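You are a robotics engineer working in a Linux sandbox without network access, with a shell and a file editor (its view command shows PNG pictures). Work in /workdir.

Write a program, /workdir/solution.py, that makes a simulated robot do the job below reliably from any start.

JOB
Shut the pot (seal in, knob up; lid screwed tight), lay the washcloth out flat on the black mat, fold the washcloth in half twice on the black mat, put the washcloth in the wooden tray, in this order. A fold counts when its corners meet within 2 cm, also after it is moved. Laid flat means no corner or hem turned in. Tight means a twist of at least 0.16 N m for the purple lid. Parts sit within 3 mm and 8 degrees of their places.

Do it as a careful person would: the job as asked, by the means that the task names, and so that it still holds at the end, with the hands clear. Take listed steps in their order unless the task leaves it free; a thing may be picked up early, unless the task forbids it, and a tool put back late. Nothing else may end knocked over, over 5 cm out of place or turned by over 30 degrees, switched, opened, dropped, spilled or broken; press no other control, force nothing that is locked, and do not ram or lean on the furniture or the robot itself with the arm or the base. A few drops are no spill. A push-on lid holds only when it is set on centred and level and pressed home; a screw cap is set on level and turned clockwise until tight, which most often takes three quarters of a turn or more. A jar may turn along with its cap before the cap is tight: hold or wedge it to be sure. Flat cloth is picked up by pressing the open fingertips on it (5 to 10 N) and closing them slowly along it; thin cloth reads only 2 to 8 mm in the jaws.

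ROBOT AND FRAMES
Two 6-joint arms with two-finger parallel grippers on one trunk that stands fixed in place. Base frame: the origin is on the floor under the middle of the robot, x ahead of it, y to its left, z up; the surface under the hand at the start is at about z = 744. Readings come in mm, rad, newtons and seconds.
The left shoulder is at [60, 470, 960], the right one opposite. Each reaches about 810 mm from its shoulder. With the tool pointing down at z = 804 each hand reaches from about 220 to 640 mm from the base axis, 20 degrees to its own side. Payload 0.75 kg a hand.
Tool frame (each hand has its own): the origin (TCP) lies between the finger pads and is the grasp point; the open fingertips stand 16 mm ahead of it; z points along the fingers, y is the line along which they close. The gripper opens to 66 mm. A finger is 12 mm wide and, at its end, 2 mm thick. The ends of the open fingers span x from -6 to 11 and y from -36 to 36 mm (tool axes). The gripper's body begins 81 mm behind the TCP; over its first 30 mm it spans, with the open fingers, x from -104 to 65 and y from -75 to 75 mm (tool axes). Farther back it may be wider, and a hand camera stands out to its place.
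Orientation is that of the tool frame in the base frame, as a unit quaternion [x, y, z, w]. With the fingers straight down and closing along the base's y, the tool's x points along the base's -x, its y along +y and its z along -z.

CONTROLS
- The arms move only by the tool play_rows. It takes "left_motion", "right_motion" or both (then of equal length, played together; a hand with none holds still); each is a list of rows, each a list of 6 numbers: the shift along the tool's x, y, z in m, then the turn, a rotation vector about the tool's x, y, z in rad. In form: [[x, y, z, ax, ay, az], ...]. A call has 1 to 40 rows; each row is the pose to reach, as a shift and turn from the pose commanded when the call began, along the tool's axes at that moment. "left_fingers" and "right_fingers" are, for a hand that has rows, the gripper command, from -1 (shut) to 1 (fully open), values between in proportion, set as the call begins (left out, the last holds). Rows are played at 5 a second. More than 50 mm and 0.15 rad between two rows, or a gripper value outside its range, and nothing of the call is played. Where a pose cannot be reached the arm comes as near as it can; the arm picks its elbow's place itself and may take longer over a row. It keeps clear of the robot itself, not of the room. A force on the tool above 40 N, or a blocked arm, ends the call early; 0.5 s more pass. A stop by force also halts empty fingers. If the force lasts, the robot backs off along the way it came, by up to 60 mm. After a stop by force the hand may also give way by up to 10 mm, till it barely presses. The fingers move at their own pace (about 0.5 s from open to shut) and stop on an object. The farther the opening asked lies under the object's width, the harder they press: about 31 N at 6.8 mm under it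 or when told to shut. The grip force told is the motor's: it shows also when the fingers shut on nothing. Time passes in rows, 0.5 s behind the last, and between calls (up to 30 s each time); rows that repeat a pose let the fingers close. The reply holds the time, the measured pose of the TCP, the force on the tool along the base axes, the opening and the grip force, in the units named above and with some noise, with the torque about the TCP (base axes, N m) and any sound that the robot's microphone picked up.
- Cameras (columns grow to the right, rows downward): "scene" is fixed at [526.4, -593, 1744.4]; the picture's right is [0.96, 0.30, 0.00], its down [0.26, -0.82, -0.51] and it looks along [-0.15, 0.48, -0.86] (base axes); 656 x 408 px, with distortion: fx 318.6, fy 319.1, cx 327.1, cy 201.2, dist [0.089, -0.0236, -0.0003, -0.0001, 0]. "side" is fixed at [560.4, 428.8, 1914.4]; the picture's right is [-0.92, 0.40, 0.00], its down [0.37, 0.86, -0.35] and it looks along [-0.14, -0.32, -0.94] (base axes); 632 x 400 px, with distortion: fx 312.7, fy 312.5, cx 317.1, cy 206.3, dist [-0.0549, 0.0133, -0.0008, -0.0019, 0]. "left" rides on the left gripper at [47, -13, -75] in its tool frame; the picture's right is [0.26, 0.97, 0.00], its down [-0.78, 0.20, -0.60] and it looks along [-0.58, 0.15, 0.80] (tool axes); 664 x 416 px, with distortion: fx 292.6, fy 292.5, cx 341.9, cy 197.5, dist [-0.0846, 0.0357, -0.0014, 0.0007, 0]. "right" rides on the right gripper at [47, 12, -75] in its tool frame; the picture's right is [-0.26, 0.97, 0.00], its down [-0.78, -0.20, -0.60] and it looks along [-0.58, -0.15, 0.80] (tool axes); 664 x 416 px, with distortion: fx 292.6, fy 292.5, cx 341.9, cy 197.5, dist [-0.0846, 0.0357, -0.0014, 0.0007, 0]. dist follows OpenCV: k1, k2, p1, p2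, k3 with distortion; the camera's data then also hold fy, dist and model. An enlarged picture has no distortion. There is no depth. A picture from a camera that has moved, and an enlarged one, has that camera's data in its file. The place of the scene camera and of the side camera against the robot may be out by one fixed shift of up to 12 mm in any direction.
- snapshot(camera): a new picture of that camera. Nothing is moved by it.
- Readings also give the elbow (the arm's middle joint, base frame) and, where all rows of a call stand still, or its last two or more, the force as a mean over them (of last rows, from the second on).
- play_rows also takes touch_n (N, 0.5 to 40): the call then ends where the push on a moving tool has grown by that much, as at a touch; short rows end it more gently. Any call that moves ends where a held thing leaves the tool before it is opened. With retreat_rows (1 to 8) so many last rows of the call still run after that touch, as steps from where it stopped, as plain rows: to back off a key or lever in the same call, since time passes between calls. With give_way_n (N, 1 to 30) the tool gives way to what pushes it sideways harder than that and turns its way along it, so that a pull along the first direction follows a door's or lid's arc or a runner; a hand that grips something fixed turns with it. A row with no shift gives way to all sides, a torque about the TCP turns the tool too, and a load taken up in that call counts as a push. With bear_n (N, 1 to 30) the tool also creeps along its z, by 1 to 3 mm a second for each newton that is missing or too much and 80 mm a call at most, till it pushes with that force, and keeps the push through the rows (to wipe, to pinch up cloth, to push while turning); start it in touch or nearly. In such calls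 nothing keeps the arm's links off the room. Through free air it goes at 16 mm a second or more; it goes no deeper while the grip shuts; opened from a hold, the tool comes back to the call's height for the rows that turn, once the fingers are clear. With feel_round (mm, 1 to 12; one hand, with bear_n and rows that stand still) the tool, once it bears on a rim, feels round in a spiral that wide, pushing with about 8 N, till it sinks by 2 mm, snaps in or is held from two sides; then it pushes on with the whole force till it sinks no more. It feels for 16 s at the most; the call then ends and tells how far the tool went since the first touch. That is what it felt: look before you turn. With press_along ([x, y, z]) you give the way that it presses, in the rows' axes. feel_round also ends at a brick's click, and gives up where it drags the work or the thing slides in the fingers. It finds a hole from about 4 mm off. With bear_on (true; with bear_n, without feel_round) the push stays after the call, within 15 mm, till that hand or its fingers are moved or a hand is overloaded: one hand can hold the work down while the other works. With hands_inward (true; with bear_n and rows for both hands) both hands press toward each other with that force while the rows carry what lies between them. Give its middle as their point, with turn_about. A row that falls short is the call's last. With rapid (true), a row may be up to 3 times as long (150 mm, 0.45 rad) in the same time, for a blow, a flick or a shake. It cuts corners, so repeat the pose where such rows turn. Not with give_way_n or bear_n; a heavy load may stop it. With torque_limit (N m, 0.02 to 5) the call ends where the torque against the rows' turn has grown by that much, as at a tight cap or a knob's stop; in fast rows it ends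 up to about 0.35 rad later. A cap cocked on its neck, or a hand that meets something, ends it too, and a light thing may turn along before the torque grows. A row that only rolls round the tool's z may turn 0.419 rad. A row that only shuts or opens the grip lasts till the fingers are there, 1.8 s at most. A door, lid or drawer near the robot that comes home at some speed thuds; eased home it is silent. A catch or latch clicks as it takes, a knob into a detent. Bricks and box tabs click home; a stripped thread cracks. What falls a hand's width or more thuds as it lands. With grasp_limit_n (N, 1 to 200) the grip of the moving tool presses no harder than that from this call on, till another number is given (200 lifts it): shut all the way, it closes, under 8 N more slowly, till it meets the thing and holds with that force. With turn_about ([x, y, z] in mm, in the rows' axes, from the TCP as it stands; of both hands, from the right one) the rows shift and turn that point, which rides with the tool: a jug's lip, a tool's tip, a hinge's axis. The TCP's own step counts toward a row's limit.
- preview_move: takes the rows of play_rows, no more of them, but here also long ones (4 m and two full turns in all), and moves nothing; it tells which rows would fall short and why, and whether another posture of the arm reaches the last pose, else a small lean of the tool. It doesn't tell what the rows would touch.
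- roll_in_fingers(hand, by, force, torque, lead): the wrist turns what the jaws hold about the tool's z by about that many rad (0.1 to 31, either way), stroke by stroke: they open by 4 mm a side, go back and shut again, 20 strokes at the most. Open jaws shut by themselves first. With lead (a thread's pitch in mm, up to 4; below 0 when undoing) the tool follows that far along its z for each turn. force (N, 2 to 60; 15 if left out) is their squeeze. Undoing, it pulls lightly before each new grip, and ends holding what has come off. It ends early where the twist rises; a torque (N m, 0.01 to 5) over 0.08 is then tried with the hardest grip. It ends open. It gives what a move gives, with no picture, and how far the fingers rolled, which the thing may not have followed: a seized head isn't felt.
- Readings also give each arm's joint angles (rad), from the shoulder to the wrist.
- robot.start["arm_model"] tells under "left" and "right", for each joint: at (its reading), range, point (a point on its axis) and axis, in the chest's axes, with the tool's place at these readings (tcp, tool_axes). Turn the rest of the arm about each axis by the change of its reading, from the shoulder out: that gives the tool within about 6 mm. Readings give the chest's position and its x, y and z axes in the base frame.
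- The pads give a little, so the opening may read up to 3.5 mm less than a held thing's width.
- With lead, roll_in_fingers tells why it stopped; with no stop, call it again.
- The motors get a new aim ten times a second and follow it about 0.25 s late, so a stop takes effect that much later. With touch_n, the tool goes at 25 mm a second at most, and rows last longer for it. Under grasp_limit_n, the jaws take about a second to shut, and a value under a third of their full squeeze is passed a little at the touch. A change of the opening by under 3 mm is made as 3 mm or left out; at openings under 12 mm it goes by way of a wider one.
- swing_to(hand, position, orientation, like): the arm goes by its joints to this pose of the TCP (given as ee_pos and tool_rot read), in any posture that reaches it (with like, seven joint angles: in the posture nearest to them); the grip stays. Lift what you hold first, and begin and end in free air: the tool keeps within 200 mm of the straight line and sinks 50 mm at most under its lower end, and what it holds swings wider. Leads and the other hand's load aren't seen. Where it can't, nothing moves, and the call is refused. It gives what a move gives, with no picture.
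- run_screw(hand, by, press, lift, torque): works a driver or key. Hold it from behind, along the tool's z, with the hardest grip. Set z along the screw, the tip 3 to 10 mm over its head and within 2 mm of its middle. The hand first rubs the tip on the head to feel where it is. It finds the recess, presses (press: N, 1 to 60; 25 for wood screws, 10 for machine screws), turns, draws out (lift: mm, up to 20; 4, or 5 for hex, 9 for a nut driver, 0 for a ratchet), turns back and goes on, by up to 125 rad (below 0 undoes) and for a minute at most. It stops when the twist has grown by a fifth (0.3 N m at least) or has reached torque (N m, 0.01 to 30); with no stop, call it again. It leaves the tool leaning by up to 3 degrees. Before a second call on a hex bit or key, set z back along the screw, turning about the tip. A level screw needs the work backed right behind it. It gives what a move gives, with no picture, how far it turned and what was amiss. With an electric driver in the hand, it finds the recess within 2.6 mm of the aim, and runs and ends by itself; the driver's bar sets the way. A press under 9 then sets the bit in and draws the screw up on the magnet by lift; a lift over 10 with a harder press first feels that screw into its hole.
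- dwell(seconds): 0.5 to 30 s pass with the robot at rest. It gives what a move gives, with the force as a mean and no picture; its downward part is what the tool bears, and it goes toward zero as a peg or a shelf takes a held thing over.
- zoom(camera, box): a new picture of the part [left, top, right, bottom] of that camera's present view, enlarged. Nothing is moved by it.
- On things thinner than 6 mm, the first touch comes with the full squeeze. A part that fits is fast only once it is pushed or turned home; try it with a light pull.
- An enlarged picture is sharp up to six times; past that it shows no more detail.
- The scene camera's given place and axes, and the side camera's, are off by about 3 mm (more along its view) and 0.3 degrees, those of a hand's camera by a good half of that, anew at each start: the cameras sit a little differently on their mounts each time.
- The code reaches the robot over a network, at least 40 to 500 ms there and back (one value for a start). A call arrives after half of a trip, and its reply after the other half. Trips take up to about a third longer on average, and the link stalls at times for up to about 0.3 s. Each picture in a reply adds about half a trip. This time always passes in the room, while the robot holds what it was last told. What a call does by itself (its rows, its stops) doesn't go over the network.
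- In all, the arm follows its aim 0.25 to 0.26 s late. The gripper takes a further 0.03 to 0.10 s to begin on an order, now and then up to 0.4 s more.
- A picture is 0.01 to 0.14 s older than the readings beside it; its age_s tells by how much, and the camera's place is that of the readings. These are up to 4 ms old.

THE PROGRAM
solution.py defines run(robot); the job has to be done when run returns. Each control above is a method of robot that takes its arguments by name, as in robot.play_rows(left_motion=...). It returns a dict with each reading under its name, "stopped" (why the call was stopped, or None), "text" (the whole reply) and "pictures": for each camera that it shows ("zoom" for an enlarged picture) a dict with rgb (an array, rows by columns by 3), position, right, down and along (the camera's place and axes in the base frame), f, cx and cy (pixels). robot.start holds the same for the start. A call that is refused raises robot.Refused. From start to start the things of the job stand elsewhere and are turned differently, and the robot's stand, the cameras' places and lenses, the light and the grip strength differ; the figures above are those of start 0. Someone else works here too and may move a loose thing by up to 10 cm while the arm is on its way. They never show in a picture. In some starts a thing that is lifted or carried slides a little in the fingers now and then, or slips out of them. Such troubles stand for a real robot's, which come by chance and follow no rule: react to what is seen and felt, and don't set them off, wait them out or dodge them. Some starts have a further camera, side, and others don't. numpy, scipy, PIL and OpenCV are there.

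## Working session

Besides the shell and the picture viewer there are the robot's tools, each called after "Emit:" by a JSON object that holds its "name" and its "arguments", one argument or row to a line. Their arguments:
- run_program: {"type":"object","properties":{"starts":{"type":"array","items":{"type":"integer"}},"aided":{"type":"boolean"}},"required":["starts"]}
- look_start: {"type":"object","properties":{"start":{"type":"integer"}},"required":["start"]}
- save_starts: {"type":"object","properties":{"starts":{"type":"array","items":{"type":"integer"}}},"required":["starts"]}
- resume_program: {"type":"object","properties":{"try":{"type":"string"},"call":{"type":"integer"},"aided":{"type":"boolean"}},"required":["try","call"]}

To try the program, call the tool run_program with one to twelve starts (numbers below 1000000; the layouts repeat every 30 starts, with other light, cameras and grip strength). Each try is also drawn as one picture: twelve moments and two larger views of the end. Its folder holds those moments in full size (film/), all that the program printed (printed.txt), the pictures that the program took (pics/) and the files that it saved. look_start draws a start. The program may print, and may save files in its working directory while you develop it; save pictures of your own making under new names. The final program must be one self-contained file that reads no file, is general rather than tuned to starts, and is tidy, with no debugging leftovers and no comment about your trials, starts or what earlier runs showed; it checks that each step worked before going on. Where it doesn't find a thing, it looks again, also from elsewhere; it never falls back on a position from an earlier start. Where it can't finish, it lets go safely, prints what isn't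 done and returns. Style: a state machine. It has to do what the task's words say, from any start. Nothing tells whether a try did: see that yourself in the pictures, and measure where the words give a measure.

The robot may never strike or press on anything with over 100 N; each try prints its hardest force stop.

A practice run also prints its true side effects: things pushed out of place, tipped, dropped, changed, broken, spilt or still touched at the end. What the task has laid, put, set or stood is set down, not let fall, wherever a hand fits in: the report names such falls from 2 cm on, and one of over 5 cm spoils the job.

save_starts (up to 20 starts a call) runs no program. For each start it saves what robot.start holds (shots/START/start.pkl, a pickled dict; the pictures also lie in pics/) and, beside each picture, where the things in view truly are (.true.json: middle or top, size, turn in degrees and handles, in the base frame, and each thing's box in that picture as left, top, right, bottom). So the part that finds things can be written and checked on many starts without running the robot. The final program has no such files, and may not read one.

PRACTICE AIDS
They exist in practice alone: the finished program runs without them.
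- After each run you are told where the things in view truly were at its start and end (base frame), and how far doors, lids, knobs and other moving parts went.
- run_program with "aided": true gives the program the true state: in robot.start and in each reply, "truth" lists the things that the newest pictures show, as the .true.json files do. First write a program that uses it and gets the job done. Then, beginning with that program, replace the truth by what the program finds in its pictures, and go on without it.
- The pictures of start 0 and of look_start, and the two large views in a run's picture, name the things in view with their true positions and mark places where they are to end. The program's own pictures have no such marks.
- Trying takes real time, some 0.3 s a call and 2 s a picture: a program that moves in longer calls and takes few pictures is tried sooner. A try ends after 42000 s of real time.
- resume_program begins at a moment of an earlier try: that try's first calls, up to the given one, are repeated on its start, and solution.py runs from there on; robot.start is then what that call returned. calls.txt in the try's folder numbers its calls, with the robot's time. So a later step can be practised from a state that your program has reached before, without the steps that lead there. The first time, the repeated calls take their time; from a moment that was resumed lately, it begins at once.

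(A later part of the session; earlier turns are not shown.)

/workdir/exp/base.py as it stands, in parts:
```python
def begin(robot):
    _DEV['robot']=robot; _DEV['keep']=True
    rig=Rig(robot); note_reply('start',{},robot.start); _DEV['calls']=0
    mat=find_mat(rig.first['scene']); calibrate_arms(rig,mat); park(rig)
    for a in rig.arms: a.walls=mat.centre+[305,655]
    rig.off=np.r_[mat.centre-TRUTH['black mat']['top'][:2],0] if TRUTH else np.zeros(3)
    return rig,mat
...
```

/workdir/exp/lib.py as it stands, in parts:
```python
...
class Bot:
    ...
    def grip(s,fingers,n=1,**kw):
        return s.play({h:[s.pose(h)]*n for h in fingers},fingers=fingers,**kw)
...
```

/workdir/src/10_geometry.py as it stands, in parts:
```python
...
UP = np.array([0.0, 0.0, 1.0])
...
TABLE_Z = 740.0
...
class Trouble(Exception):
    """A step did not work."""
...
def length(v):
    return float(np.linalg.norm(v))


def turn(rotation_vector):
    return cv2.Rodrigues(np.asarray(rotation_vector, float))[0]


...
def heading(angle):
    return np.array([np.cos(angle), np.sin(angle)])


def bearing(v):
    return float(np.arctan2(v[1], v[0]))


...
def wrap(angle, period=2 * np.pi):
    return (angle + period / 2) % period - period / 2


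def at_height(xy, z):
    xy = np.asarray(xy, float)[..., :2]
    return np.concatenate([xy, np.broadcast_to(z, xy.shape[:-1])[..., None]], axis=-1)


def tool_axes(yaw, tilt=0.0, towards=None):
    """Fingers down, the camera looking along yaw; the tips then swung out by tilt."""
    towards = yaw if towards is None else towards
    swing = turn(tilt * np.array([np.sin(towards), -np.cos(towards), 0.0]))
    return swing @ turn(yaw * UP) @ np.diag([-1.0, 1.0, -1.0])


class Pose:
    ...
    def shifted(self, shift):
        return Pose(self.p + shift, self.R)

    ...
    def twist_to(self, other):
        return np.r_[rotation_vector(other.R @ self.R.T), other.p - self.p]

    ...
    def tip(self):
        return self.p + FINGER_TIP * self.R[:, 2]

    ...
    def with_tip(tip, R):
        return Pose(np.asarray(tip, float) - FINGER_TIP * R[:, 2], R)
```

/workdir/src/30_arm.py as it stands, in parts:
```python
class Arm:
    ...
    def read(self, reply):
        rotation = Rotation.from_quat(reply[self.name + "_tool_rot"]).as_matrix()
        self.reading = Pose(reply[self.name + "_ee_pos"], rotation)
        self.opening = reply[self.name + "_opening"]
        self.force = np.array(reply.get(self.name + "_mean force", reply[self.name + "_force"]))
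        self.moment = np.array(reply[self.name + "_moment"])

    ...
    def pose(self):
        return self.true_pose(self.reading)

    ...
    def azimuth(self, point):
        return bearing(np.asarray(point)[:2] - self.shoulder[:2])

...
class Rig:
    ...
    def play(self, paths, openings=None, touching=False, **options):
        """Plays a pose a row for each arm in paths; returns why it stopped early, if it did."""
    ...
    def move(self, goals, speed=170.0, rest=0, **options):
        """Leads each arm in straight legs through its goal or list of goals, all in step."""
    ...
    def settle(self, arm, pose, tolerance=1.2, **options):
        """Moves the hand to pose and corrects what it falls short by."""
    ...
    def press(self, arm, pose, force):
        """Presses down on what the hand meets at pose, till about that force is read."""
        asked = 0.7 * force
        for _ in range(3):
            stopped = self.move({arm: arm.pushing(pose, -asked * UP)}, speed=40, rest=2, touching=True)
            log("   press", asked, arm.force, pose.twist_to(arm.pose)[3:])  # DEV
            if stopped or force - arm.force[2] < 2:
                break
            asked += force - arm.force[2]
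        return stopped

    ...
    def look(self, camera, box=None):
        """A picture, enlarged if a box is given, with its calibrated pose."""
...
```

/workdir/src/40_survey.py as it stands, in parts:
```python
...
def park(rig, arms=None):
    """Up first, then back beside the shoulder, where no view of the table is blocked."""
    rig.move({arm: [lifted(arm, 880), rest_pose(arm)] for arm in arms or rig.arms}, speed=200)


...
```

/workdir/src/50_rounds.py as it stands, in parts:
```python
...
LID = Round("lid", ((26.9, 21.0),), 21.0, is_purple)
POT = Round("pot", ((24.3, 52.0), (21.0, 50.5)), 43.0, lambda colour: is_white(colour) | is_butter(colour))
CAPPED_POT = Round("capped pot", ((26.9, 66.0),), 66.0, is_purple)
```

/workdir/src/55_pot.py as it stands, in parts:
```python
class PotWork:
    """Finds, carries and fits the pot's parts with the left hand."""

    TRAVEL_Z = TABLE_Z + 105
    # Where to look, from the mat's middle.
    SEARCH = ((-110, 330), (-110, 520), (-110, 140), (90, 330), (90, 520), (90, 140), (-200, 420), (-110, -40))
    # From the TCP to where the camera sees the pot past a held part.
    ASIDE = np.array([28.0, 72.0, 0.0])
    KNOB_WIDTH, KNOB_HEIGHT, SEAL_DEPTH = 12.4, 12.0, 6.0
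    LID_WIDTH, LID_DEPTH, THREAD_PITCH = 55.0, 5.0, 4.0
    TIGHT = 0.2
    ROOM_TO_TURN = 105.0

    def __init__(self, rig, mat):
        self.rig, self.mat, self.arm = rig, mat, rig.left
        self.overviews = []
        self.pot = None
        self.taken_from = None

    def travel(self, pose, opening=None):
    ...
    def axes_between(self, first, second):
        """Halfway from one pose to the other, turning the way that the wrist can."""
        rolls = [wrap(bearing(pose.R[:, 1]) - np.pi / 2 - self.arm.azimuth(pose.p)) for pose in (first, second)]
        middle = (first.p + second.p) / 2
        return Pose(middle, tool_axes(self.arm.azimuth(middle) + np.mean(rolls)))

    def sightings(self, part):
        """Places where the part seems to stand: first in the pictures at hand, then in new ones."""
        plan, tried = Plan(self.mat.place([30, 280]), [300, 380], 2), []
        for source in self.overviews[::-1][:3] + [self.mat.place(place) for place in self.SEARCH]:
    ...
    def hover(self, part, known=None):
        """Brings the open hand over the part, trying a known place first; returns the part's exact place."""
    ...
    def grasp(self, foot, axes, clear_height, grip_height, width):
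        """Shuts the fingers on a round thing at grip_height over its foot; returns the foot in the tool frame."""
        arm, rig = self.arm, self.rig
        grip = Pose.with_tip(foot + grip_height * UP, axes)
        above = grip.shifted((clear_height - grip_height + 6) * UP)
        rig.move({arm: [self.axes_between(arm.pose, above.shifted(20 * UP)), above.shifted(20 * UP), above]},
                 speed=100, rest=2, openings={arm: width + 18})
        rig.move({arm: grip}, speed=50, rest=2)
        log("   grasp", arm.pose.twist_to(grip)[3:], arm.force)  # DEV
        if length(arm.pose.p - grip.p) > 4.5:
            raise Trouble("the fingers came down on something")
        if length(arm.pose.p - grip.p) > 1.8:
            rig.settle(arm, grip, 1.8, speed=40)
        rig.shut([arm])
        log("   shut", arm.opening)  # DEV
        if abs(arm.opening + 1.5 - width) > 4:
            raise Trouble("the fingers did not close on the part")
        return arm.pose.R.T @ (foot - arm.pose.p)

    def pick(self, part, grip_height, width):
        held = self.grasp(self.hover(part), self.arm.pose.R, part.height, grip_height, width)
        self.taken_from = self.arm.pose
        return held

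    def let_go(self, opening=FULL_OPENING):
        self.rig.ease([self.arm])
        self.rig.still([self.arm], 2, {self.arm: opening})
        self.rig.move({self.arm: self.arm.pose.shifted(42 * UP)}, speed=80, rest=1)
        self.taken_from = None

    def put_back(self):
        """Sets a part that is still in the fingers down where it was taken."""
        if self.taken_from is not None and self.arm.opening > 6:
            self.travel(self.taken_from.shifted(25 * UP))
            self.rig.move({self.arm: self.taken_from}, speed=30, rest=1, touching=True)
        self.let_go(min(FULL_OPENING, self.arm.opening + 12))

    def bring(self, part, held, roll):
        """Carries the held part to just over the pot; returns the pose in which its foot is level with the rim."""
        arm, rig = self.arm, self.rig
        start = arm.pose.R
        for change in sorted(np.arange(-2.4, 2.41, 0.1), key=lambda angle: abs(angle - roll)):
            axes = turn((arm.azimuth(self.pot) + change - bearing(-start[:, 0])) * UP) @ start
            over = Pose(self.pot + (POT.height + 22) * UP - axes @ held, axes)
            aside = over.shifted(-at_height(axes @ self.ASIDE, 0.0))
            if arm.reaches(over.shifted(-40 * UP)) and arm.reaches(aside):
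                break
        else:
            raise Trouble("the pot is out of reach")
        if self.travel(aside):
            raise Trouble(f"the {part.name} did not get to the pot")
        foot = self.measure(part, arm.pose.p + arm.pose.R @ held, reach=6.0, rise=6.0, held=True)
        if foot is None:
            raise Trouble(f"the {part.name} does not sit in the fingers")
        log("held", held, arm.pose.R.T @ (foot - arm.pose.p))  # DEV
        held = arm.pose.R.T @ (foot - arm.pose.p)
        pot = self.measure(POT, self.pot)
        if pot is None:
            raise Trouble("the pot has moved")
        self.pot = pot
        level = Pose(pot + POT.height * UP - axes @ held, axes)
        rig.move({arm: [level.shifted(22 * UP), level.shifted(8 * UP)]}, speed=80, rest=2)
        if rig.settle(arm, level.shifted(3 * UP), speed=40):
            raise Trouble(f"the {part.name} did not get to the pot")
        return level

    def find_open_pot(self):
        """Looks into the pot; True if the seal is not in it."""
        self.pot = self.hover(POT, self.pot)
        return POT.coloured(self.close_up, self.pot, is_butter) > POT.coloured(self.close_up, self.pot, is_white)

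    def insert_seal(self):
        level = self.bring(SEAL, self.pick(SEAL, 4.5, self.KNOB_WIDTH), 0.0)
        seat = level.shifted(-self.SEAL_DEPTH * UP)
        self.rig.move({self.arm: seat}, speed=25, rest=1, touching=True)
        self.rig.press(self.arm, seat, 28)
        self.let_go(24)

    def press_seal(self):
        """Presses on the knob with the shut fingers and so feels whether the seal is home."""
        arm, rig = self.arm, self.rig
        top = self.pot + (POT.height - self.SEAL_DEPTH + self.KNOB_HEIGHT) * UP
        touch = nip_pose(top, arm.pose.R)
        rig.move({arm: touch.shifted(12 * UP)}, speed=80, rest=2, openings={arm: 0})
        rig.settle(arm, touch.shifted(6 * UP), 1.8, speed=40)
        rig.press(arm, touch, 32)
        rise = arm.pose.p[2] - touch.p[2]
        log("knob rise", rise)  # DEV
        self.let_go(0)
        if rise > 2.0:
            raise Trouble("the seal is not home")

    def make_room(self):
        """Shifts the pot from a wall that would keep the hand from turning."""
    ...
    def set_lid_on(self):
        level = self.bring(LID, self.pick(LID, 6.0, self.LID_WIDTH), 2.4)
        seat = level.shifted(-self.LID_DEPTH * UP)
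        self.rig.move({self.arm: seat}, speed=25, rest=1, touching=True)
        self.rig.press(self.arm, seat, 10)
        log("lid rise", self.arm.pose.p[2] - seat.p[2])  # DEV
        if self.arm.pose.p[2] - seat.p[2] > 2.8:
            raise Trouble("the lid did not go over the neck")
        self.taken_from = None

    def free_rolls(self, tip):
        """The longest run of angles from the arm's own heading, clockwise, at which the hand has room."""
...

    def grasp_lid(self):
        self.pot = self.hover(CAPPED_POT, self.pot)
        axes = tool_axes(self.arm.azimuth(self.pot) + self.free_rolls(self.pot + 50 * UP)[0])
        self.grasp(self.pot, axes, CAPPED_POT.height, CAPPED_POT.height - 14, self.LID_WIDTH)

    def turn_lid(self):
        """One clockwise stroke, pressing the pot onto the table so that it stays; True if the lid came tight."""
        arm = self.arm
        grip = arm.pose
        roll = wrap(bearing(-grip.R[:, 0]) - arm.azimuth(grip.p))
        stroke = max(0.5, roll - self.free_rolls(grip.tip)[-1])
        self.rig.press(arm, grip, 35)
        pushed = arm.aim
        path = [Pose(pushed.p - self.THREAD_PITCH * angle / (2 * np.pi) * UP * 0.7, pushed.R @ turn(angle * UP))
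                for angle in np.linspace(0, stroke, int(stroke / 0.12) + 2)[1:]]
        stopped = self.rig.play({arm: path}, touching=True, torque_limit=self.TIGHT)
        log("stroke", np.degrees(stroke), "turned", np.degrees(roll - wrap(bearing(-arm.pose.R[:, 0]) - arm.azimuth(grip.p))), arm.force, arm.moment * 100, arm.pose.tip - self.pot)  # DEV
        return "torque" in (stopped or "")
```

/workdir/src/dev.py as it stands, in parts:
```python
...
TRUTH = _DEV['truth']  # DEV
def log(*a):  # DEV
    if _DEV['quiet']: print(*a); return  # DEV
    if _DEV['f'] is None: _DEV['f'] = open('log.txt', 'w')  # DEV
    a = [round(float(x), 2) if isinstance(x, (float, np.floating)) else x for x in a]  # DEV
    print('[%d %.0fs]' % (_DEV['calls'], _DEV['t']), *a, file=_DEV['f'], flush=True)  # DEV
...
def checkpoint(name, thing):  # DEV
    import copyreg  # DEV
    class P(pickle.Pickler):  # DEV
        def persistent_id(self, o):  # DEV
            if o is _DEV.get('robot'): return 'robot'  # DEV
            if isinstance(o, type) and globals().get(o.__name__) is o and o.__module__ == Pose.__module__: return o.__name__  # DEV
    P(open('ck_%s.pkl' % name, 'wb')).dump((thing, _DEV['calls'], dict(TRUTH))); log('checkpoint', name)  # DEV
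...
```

```bash
cd /workdir
grep -h "press " runs/032_start17/log.txt | head -8; python3 - <<'E'
s=open('src/30_arm.py').read()
s=s.replace('''        asked = 0.7 * force
        for _ in range(3):''','''        asked = 0.6 * force
        for _ in range(4):''').replace("asked += force - arm.force[2]","asked += 0.75 * (force - arm.force[2])").replace("force - arm.force[2] < 2:","force - arm.force[2] < 2.5:")
open('src/30_arm.py','w').write(s)
s=open('src/55_pot.py').read()
s=s.replace('''        rig.move({arm: grip}, speed=50, rest=2)
        log("   grasp", arm.pose.twist_to(grip)[3:], arm.force)  # DEV
        if length(arm.pose.p - grip.p) > 4.5:
            raise Trouble("the fingers came down on something")
        if length(arm.pose.p - grip.p) > 1.8:
            rig.settle(arm, grip, 1.8, speed=40)
''','''        if rig.settle(arm, grip, 2.0, speed=50) or arm.pose.p[2] - grip.p[2] > 4:
            raise Trouble("the fingers came down on something")
''')
s=s.replace("self.rig.press(self.arm, seat, 28)","self.rig.press(self.arm, seat, 16)")
s=s.replace("if rise > 2.0:","if rise > 3.2:").replace("rig.press(arm, touch, 32)","rig.press(arm, touch, 34)")
s=s.replace("self.pick(LID, 6.0, self.LID_WIDTH), 2.4)","self.pick(LID, 6.0, self.LID_WIDTH))").replace("self.KNOB_WIDTH), 0.0)","self.KNOB_WIDTH))").replace("def bring(self, part, held, roll):","def bring(self, part, held):").replace("key=lambda angle: abs(angle - roll))","key=abs)")
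s=s.replace('''            raise Trouble("the lid did not go over the neck")
        self.taken_from = None
''','''            raise Trouble("the lid did not go over the neck")
        self.let_go()
''')
s=s[:s.index('    def grasp_lid')]+'''    def turn_lid(self):
        """One clockwise stroke with the spread fingertips on the lid, pressing so that the pot stays.

        Returns how far it turned and whether the lid came tight."""
        arm, rig = self.arm, self.rig
        self.pot = self.hover(CAPPED_POT, self.pot)
        top = self.pot + CAPPED_POT.height * UP
        rolls = self.free_rolls(top)
        touch = Pose.with_tip(top, tool_axes(arm.azimuth(top) + rolls[0]))
        above = touch.shifted(25 * UP)
        rig.move({arm: [self.axes_between(arm.pose, above), above]}, openings={arm: self.SPREAD})
        rig.settle(arm, touch.shifted(6 * UP), 1.5, speed=50)
        if rig.press(arm, touch, 34):
            raise Trouble("the fingertips did not come to bear on the lid")
        pushed, first = arm.aim, self.roll(arm.pose)
        path = [Pose(pushed.p - self.THREAD_PITCH * angle / (2 * np.pi) * UP, pushed.R @ turn(angle * UP))
                for angle in rolls[0] - np.array(rolls[1:])]
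        z0 = arm.pose.tip[2]  # DEV
        stopped = rig.play({arm: path}, touching=True, torque_limit=self.TIGHT)
        turned = first - self.roll(arm.pose)
        log("stroke", np.degrees(turned), arm.force, arm.moment * 100, z0, arm.pose.tip - self.pot)  # DEV
        self.pot = at_height(arm.pose.tip, TABLE_Z)
        self.let_go(self.SPREAD)
        return turned, "torque" in (stopped or "")


'''
s=s.replace('''        rolls = [wrap(bearing(pose.R[:, 1]) - np.pi / 2 - self.arm.azimuth(pose.p)) for pose in (first, second)]
        middle = (first.p + second.p) / 2
        return Pose(middle, tool_axes(self.arm.azimuth(middle) + np.mean(rolls)))''','''        middle = (first.p + second.p) / 2
        return Pose(middle, tool_axes(self.arm.azimuth(middle) + (self.roll(first) + self.roll(second)) / 2))

    def roll(self, pose):
        """The hand's yaw from the arm's own heading."""
        return wrap(bearing(pose.R[:, 1]) - np.pi / 2 - self.arm.azimuth(pose.p))''')
s=s.replace("    TIGHT = 0.2\n","    SPREAD, TIGHT = 38.0, 0.2\n")
open('src/55_pot.py','w').write(s)
E
cat > exp/p4.py <<'E'
def tr(rig,*names):
    for n in names: t=TRUTH[n]; log('  T',n[-4:],t['centre'],'yaw',t['yaw'],'tilt',t['tilt'],t['foot_top_z'])
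def main(robot):
    rig,mat=begin(robot); L,R=rig.arms; W=PotWork(rig,mat); POTN='body butter pot'
    W.find_open_pot(); W.make_room()
    for k in range(3):
        try:
            if W.find_open_pot(): W.insert_seal()
            if not W.find_open_pot(): W.press_seal(); break
        except Trouble as t: log('TROUBLE',t); W.put_back()
    tr(rig,POTN,'white seal')
    for k in range(3):
        try: W.pot=W.hover(POT,W.pot); W.set_lid_on(); break
        except Trouble as t: log('TROUBLE',t); W.put_back()
    checkpoint('on',(rig,mat,W)); n=0
    for k in range(5):
        try: turned,tight=W.turn_lid()
        except Trouble as t: log('TROUBLE',t); W.put_back(); continue
        rig.look('left'); tr(rig,POTN,'purple lid'); n+=tight; log('   rel',(TRUTH['purple lid']['yaw']-TRUTH[POTN]['yaw'])%360)
        if n==2: break
    log('end',W.hover(CAPPED_POT,W.pot)); park(rig,[L]); checkpoint('pot',(rig,mat))
E
./mk exp/base.py exp/p4.py
```

```text
[36 46s]    press 19.6 [ 3.7 -1.7 19.6] [ 0.4  0.3 -0.1]
[37 48s]    press 28.01 [ 4.4 -1.8 25.9] [ 0.6  0.5 -0.7]
[38 49s]    press 30.09 [ 4.4 -2.  29. ] [ 0.6  0.6 -1. ]
[46 59s]    press 22.4 [-4.7  2.3 38.6] [-0.9  3.7  0.7]
[63 85s]    press 7.0 [ 2.5 -1.1 13.1] [-0.3 -0.   0.3]
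[64 86s]    press 24.5 [ 3.7 -1.1 26.8] [ 0.1  0.2 -0.1]
[65 88s]    press 32.75 [ 3.5 -0.8 35.4] [ 0.2  0.3 -0.2]
[77 117s]    press 24.5 [-0.3 -0.3 27.9] [ 0.1  0.2 -0.4]
```

Emit:
{"name": "run_program", "arguments": {
  "starts": [0,2,3,11,5],
  "aided": true
}}

```text
start 0: the program ran to its end; ended at 180 s after 102 calls; force stops 0; side effects: none; picture: runs/033_start0/film.png
truly, at the start (base frame, mm): body butter pot middle [329.0, 371.0, 766.0], turned -95.0 degrees; white seal middle [410.0, 619.0, 746.0], turned 43.0 degrees; purple lid middle [315.0, 464.0, 750.0], turned -130.0 degrees; washcloth middle [557.0, 480.0, 757.0], its own corners [[566.0, 472.0, 741.0], [602.0, 387.0, 741.0], [498.0, 544.0, 741.0], [534.0, 624.0, 746.0]], 30% lying open; black mat top [490.0, 50.0, 744.0], turned -90.0 degrees; cloth tray top [495.0, -363.0, 746.0], turned -90.0 degrees
truly, at the end (base frame, mm): body butter pot middle [321.0, 367.0, 766.0], turned 168.0 degrees; white seal middle [320.0, 366.0, 792.0], turned -92.0 degrees; purple lid middle [321.0, 367.0, 793.0], turned 35.0 degrees; washcloth middle [557.0, 480.0, 757.0], its own corners [[566.0, 472.0, 741.0], [602.0, 387.0, 741.0], [498.0, 544.0, 741.0], [534.0, 624.0, 746.0]], 30% lying open; black mat top [490.0, 50.0, 744.0], turned -90.0 degrees; cloth tray top [495.0, -363.0, 746.0], turned -90.0 degrees; wooden tray middle [495.0, -363.0, 754.0], turned -90.0 degrees

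start 2: the program ran to its end; ended at 228 s after 134 calls; force stops 1, the hardest at 42 N; side effects: none; picture: runs/033_start2/film.png
truly, at the start (base frame, mm): body butter pot middle [317.0, 628.0, 766.0], turned -85.0 degrees; white seal middle [350.0, 352.0, 746.0], turned 7.0 degrees; purple lid middle [325.0, 471.0, 750.0], turned 90.0 degrees; washcloth middle [563.0, 427.0, 763.0], its own corners [[598.0, 436.0, 748.0], [598.0, 324.0, 752.0], [485.0, 411.0, 744.0], [493.0, 538.0, 746.0]], 24% lying open; black mat top [490.0, 50.0, 744.0], turned -90.0 degrees; cloth tray top [509.0, -322.0, 746.0], turned -94.0 degrees
truly, at the end (base frame, mm): body butter pot middle [321.0, 589.0, 766.0], turned -101.0 degrees; white seal middle [321.0, 589.0, 792.0], turned 31.0 degrees; purple lid middle [321.0, 589.0, 793.0], turned 3.0 degrees; washcloth middle [563.0, 427.0, 763.0], its own corners [[598.0, 436.0, 748.0], [598.0, 324.0, 752.0], [485.0, 411.0, 744.0], [493.0, 538.0, 746.0]], 24% lying open; black mat top [490.0, 50.0, 744.0], turned -90.0 degrees; cloth tray top [509.0, -322.0, 746.0], turned -94.0 degrees; wooden tray middle [509.0, -322.0, 754.0], turned -94.0 degrees

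start 3: the program ran to its end; ended at 179 s after 113 calls; force stops 0; side effects: none; picture: runs/033_start3/film.png
truly, at the start (base frame, mm): body butter pot middle [446.0, 355.0, 766.0], turned 69.0 degrees; white seal middle [415.0, 537.0, 746.0], turned -52.0 degrees; purple lid middle [506.0, 480.0, 751.0], turned 1.0 degrees; washcloth middle [615.0, 383.0, 757.0], its own corners [[627.0, 353.0, 745.0], [673.0, 286.0, 741.0], [544.0, 415.0, 745.0], [616.0, 527.0, 743.0]], 33% lying open; black mat top [590.0, 0.0, 744.0], turned -90.0 degrees; cloth tray top [541.0, -382.0, 746.0], turned -90.0 degrees
truly, at the end (base frame, mm): body butter pot middle [432.0, 362.0, 766.0], turned 15.0 degrees; white seal middle [432.0, 362.0, 792.0], turned -133.0 degrees; purple lid middle [432.0, 362.0, 793.0], turned -94.0 degrees; washcloth middle [615.0, 383.0, 757.0], its own corners [[627.0, 353.0, 745.0], [673.0, 286.0, 741.0], [543.0, 415.0, 745.0], [616.0, 527.0, 743.0]], 33% lying open; black mat top [590.0, 0.0, 744.0], turned -90.0 degrees; cloth tray top [541.0, -382.0, 746.0], turned -90.0 degrees; wooden tray middle [541.0, -382.0, 754.0], turned -90.0 degrees

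start 11: the program ran to its end; ended at 232 s after 116 calls; force stops 6, the hardest at 45 N; side effects: none; picture: runs/033_start11/film.png
truly, at the start (base frame, mm): body butter pot middle [298.0, 301.0, 766.0], turned -161.0 degrees; white seal middle [233.0, 428.0, 746.0], turned 97.0 degrees; purple lid middle [333.0, 467.0, 750.0], turned -138.0 degrees; washcloth middle [534.0, 377.0, 756.0], its own corners [[569.0, 379.0, 746.0], [573.0, 287.0, 741.0], [475.0, 414.0, 741.0], [500.0, 529.0, 744.0]], 29% lying open; black mat top [440.0, 0.0, 744.0], turned -90.0 degrees; cloth tray top [498.0, -369.0, 746.0], turned -84.0 degrees
truly, at the end (base frame, mm): body butter pot middle [280.0, 364.0, 766.0], turned 161.0 degrees; white seal middle [280.0, 364.0, 792.0], turned 45.0 degrees; purple lid middle [280.0, 364.0, 795.0], turned -84.0 degrees; washcloth middle [534.0, 377.0, 756.0], its own corners [[569.0, 379.0, 746.0], [573.0, 287.0, 741.0], [475.0, 414.0, 741.0], [500.0, 529.0, 744.0]], 29% lying open; black mat top [440.0, 0.0, 744.0], turned -90.0 degrees; cloth tray top [498.0, -369.0, 746.0], turned -84.0 degrees; wooden tray middle [498.0, -369.0, 754.0], turned -84.0 degrees

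start 5: the program ran to its end; ended at 173 s after 105 calls; force stops 1, the hardest at 42 N; side effects: none; picture: runs/033_start5/film.png
truly, at the start (base frame, mm): body butter pot middle [383.0, 323.0, 766.0], turned -111.0 degrees; white seal middle [490.0, 378.0, 746.0], turned 61.0 degrees; purple lid middle [498.0, 569.0, 750.0], turned 11.0 degrees; washcloth middle [660.0, 394.0, 758.0], its own corners [[692.0, 398.0, 742.0], [716.0, 312.0, 741.0], [614.0, 452.0, 741.0], [624.0, 522.0, 741.0]], 30% lying open; black mat top [590.0, 50.0, 744.0], turned -90.0 degrees; cloth tray top [661.0, -351.0, 746.0], turned -107.0 degrees
truly, at the end (base frame, mm): body butter pot middle [373.0, 314.0, 766.0], turned 153.0 degrees; white seal middle [373.0, 314.0, 792.0], turned -48.0 degrees; purple lid middle [373.0, 314.0, 793.0], turned 128.0 degrees; washcloth middle [660.0, 394.0, 758.0], its own corners [[692.0, 398.0, 742.0], [716.0, 312.0, 741.0], [614.0, 452.0, 741.0], [624.0, 522.0, 741.0]], 30% lying open; black mat top [590.0, 50.0, 744.0], turned -90.0 degrees; cloth tray top [661.0, -351.0, 746.0], turned -107.0 degrees
```

```bash
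cd /workdir && W=130 ./lg 033 | grep "==\|TROUB\|rise\|stroke\|slip\| T \|stopped:\|Error\|Trouble\|end\|real\|rel "; grep -h "press " runs/033_start0/log.txt
```

```text
== 033
[46 65s] knob rise 1.79
[49 70s]   T  pot [330.0, 371.0, 766.0] yaw -95.0 tilt 0 [740.0, 792.0]
[49 70s]   T seal [330.0, 371.0, 792.0] yaw 4.0 tilt 0 [786.0, 798.0]
[63 91s] lid rise -0.22
[72 114s] stroke 274.11 [-6.3 -0.8 35.1] [-37. -41.   5.] 809.82 [-3.1 -3.4 64.2]
[76 118s]   T  pot [327.0, 371.0, 766.0] yaw -100.0 tilt 0 [740.0, 792.0]
[76 118s]   T  lid [327.0, 371.0, 795.0] yaw -54.0 tilt 0 [784.0, 805.0]
[76 118s]    rel 46.0
[83 144s]    stopped: stopped in row 34 (left hand): the torque grew by the amount asked; the commanded pose is now the measured o
[83 144s] stroke 217.03 [-0.1  0.4  4.3] [-1. -5. -2.] 806.74 [-0.6 -0.8 65. ]
[87 148s]   T  pot [324.0, 374.0, 766.0] yaw -144.0 tilt 0 [740.0, 792.0]
[87 148s]   T  lid [324.0, 374.0, 793.0] yaw 85.0 tilt 0 [782.0, 803.0]
[87 148s]    rel 229.0
[95 169s]    stopped: stopped in row 8 (left hand): the torque grew by the amount asked; the commanded pose is now the measured on
[95 169s] stroke 48.44 [-1.5  0.7  4.1] [ 0.  0. -9.] 804.83 [-3.  -4.9 67. ]
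[99 173s]   T  pot [321.0, 367.0, 766.0] yaw 168.0 tilt 0 [740.0, 792.0]
[99 173s]   T  lid [321.0, 367.0, 793.0] yaw 35.0 tilt 0 [782.0, 803.0]
[99 173s]    rel 227.0
[101 178s] end [306.  366.8 737.5]
[102 180s] real seconds 157.7
[49 78s]    stopped: stopped in row 5 (left hand): the force on the tool passed its limit at 44 N (the readings are from after the
[49 78s] knob rise 1.73
[52 83s]   T  pot [283.0, 360.0, 766.0] yaw -162.0 tilt 0 [740.0, 792.0]
[52 83s]   T seal [283.0, 359.0, 792.0] yaw 82.0 tilt 0 [786.0, 798.0]
[66 107s] lid rise -0.09
[73 122s]    stopped: stopped in row 5 (left hand): the force on the tool passed its limit at 44 N (the readings are from after th
[73 122s] TROUBLE the fingertips did not come to bear on the lid
[83 154s]    stopped: stopped in row 39 (left hand): the force on the tool passed its limit at 45 N (the readings are from after t
[83 154s] stroke 254.74 [-2.6  0.   3.3] [-12. -17.   1.] 810.05 [-5.3 -3.2 64.4]
[87 158s]   T  pot [278.0, 363.0, 766.0] yaw 161.0 tilt 0 [740.0, 792.0]
[87 158s]   T  lid [278.0, 363.0, 795.0] yaw -85.0 tilt 0 [785.0, 806.0]
[87 158s]    rel 114.0
[94 178s]    stopped: stopped in row 5 (left hand): the force on the tool passed its limit at 40 N (the readings are from after th
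[94 178s] TROUBLE the fingertips did not come to bear on the lid
[102 198s]    stopped: stopped in row 5 (left hand): the force on the tool passed its limit at 45 N (the readings are from after t
[102 198s] TROUBLE the fingertips did not come to bear on the lid
[110 219s]    stopped: stopped in row 5 (left hand): the force on the tool passed its limit at 44 N (the readings are from after t
[110 219s] TROUBLE the fingertips did not come to bear on the lid
[115 230s] end [270.8 372.1 740.5]
[116 232s] real seconds 185.07
[56 89s] knob rise 0.46
[59 94s]   T  pot [319.0, 591.0, 766.0] yaw -85.0 tilt 0 [740.0, 792.0]
[59 94s]   T seal [319.0, 590.0, 792.0] yaw 47.0 tilt 0 [786.0, 798.0]
[75 119s] lid rise 0.35
[85 138s] stroke 150.42 [ 0.  -1.4 29.2] [14. 48.  6.] 809.22 [-0.   1.2 66.2]
[89 143s]   T  pot [319.0, 591.0, 766.0] yaw -86.0 tilt 0 [740.0, 792.0]
[89 143s]   T  lid [319.0, 591.0, 796.0] yaw -49.0 tilt 0 [786.0, 807.0]
[89 143s]    rel 37.0
[96 162s] stroke 150.56 [-1.4 -1.1 32.3] [11. 65.  4.] 807.08 [ 0.2  0.2 66.4]
[100 166s]   T  pot [319.0, 591.0, 766.0] yaw -87.0 tilt 0 [740.0, 792.0]
[100 166s]   T  lid [319.0, 591.0, 795.0] yaw 160.0 tilt 0 [784.0, 805.0]
[100 166s]    rel 247.0
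[107 181s]    stopped: stopped in row 3 (left hand): the force on the tool passed its limit at 42 N (the readings are from after t
[107 181s] stroke 3.72 [-1.2 -1.2  6.7] [ -6. -10.  -1.] 805.55 [-1.4 -0.3 67.1]
[111 185s]   T  pot [320.0, 591.0, 766.0] yaw -86.0 tilt 0 [740.0, 792.0]
[111 185s]   T  lid [320.0, 591.0, 795.0] yaw 156.0 tilt 0 [784.0, 805.0]
[111 185s]    rel 242.0
[117 199s] stroke 149.59 [-1.4 -2.7 34.1] [25. 66. 18.] 805.22 [ 0.  -2.2 65.1]
[121 204s]   T  pot [320.0, 590.0, 766.0] yaw -93.0 tilt 0 [740.0, 792.0]
[121 204s]   T  lid [320.0, 590.0, 793.0] yaw 15.0 tilt 0 [783.0, 804.0]
[121 204s]    rel 108.0
[127 218s]    stopped: stopped in row 3 (left hand): the torque grew by the amount asked; the commanded pose is now the measured o
[127 218s] stroke 12.64 [-1.2 -0.7  4.5] [ 0.  0. -5.] 804.03 [-2.5 -1.2 66.4]
[131 222s]   T  pot [321.0, 589.0, 766.0] yaw -101.0 tilt 0 [740.0, 792.0]
[131 222s]   T  lid [321.0, 589.0, 793.0] yaw 3.0 tilt 0 [782.0, 803.0]
[131 222s]    rel 104.0
[133 225s] end [324.3 600.5 736.5]
[134 228s] real seconds 194.37
[47 58s] knob rise -0.38
[50 62s]   T  pot [447.0, 354.0, 766.0] yaw 69.0 tilt 0 [740.0, 792.0]
[50 62s]   T seal [447.0, 354.0, 792.0] yaw -80.0 tilt 0 [786.0, 798.0]
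[73 95s] lid rise 1.62
[83 119s] stroke 273.97 [-4.5 -1.5 36.6] [  1. -35.   7.] 808.63 [-6.5 -6.8 62.1]
[87 123s]   T  pot [440.0, 353.0, 766.0] yaw 54.0 tilt 0 [740.0, 792.0]
[87 123s]   T  lid [440.0, 353.0, 795.0] yaw 125.0 tilt 0 [784.0, 805.0]
[87 123s]    rel 71.0
[95 149s]    stopped: stopped in row 33 (left hand): the torque grew by the amount asked; the commanded pose is now the measured o
[95 149s] stroke 211.16 [ 0.7 -0.4  1. ] [ 4.  3. -6.] 805.63 [-1.7  3.1 62.6]
[99 153s]   T  pot [431.0, 361.0, 766.0] yaw 20.0 tilt 0 [740.0, 792.0]
[99 153s]   T  lid [431.0, 361.0, 793.0] yaw -87.0 tilt 0 [783.0, 804.0]
[99 153s]    rel 253.0
[106 168s]    stopped: stopped in row 3 (left hand): the torque grew by the amount asked; the commanded pose is now the measured o
[106 168s] stroke 4.63 [ 1.4 -0.6  1.3] [ 9.  9. -4.] 803.44 [-1.9  1.7 65.1]
[110 171s]   T  pot [432.0, 362.0, 766.0] yaw 15.0 tilt 0 [740.0, 792.0]
[110 171s]   T  lid [432.0, 362.0, 793.0] yaw -94.0 tilt 0 [783.0, 804.0]
[110 171s]    rel 251.0
[112 177s] end [428.7 370.8 739.5]
[113 179s] real seconds 159.78
[46 59s]    stopped: stopped in row 3 (left hand): the force on the tool passed its limit at 42 N (the readings are from after the
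[46 59s] knob rise 0.88
[49 63s]   T  pot [385.0, 322.0, 766.0] yaw -111.0 tilt 0 [740.0, 792.0]
[49 63s]   T seal [385.0, 322.0, 792.0] yaw 49.0 tilt 0 [786.0, 798.0]
[66 89s] lid rise -0.34
[75 112s] stroke 274.08 [-3.2 -0.9 34.8] [  3. -13.   5.] 808.27 [-2.2 -3.5 62.6]
[79 116s]   T  pot [383.0, 322.0, 766.0] yaw -112.0 tilt 0 [740.0, 792.0]
[79 116s]   T  lid [383.0, 322.0, 795.0] yaw 39.0 tilt 0 [784.0, 805.0]
[79 116s]    rel 151.0
[86 140s]    stopped: stopped in row 32 (left hand): the torque grew by the amount asked; the commanded pose is now the measured o
[86 140s] stroke 202.43 [0.2 0.3 4.7] [ 3. 27. -5.] 805.15 [-1.3 -2.7 64.4]
[90 144s]   T  pot [379.0, 322.0, 766.0] yaw -140.0 tilt 0 [740.0, 792.0]
[90 144s]   T  lid [379.0, 322.0, 793.0] yaw -165.0 tilt 0 [782.0, 803.0]
[90 144s]    rel 335.0
[98 162s]    stopped: stopped in row 11 (left hand): the torque grew by the amount asked; the commanded pose is now the measured o
[98 162s] stroke 63.89 [ 1.7 -0.4  3.8] [10. 24. -3.] 803.24 [-3.8 -2.1 65.4]
[102 166s]   T  pot [373.0, 314.0, 766.0] yaw 153.0 tilt 0 [740.0, 792.0]
[102 166s]   T  lid [373.0, 314.0, 793.0] yaw 128.0 tilt 0 [782.0, 803.0]
[102 166s]    rel 335.0
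[104 171s] end [358.3 305.4 737.5]
[105 173s] real seconds 152.55
[37 52s]    press 9.6 [ 0.7 -0.9 19.1] [ 0.8 -0.1  1.4]
[45 64s]    press 20.4 [-0.7 -0.1 28.5] [-0.9  0.8  1.8]
[46 65s]    press 24.51 [-0.5 -0.6 35.1] [-0.9  0.9  1.8]
[63 91s]    press 6.0 [0.4 0.2 8.9] [-0.6  0.7 -0.2]
[71 105s]    press 20.4 [-3.5  0.6 35. ] [-2.4  1.2  1.3]
[81 133s]    press 20.4 [-3.9  1.9 29.5] [-2.6  1.7  0.8]
[82 135s]    press 23.8 [-2.   0.8 35. ] [-2.4  1.8  0.7]
[93 163s]    press 20.4 [-2.9  1.2 30.8] [-2.2  1.3  1.4]
[94 164s]    press 22.84 [-1.7  1.7 36.9] [-2.2  1.3  1.3]
```

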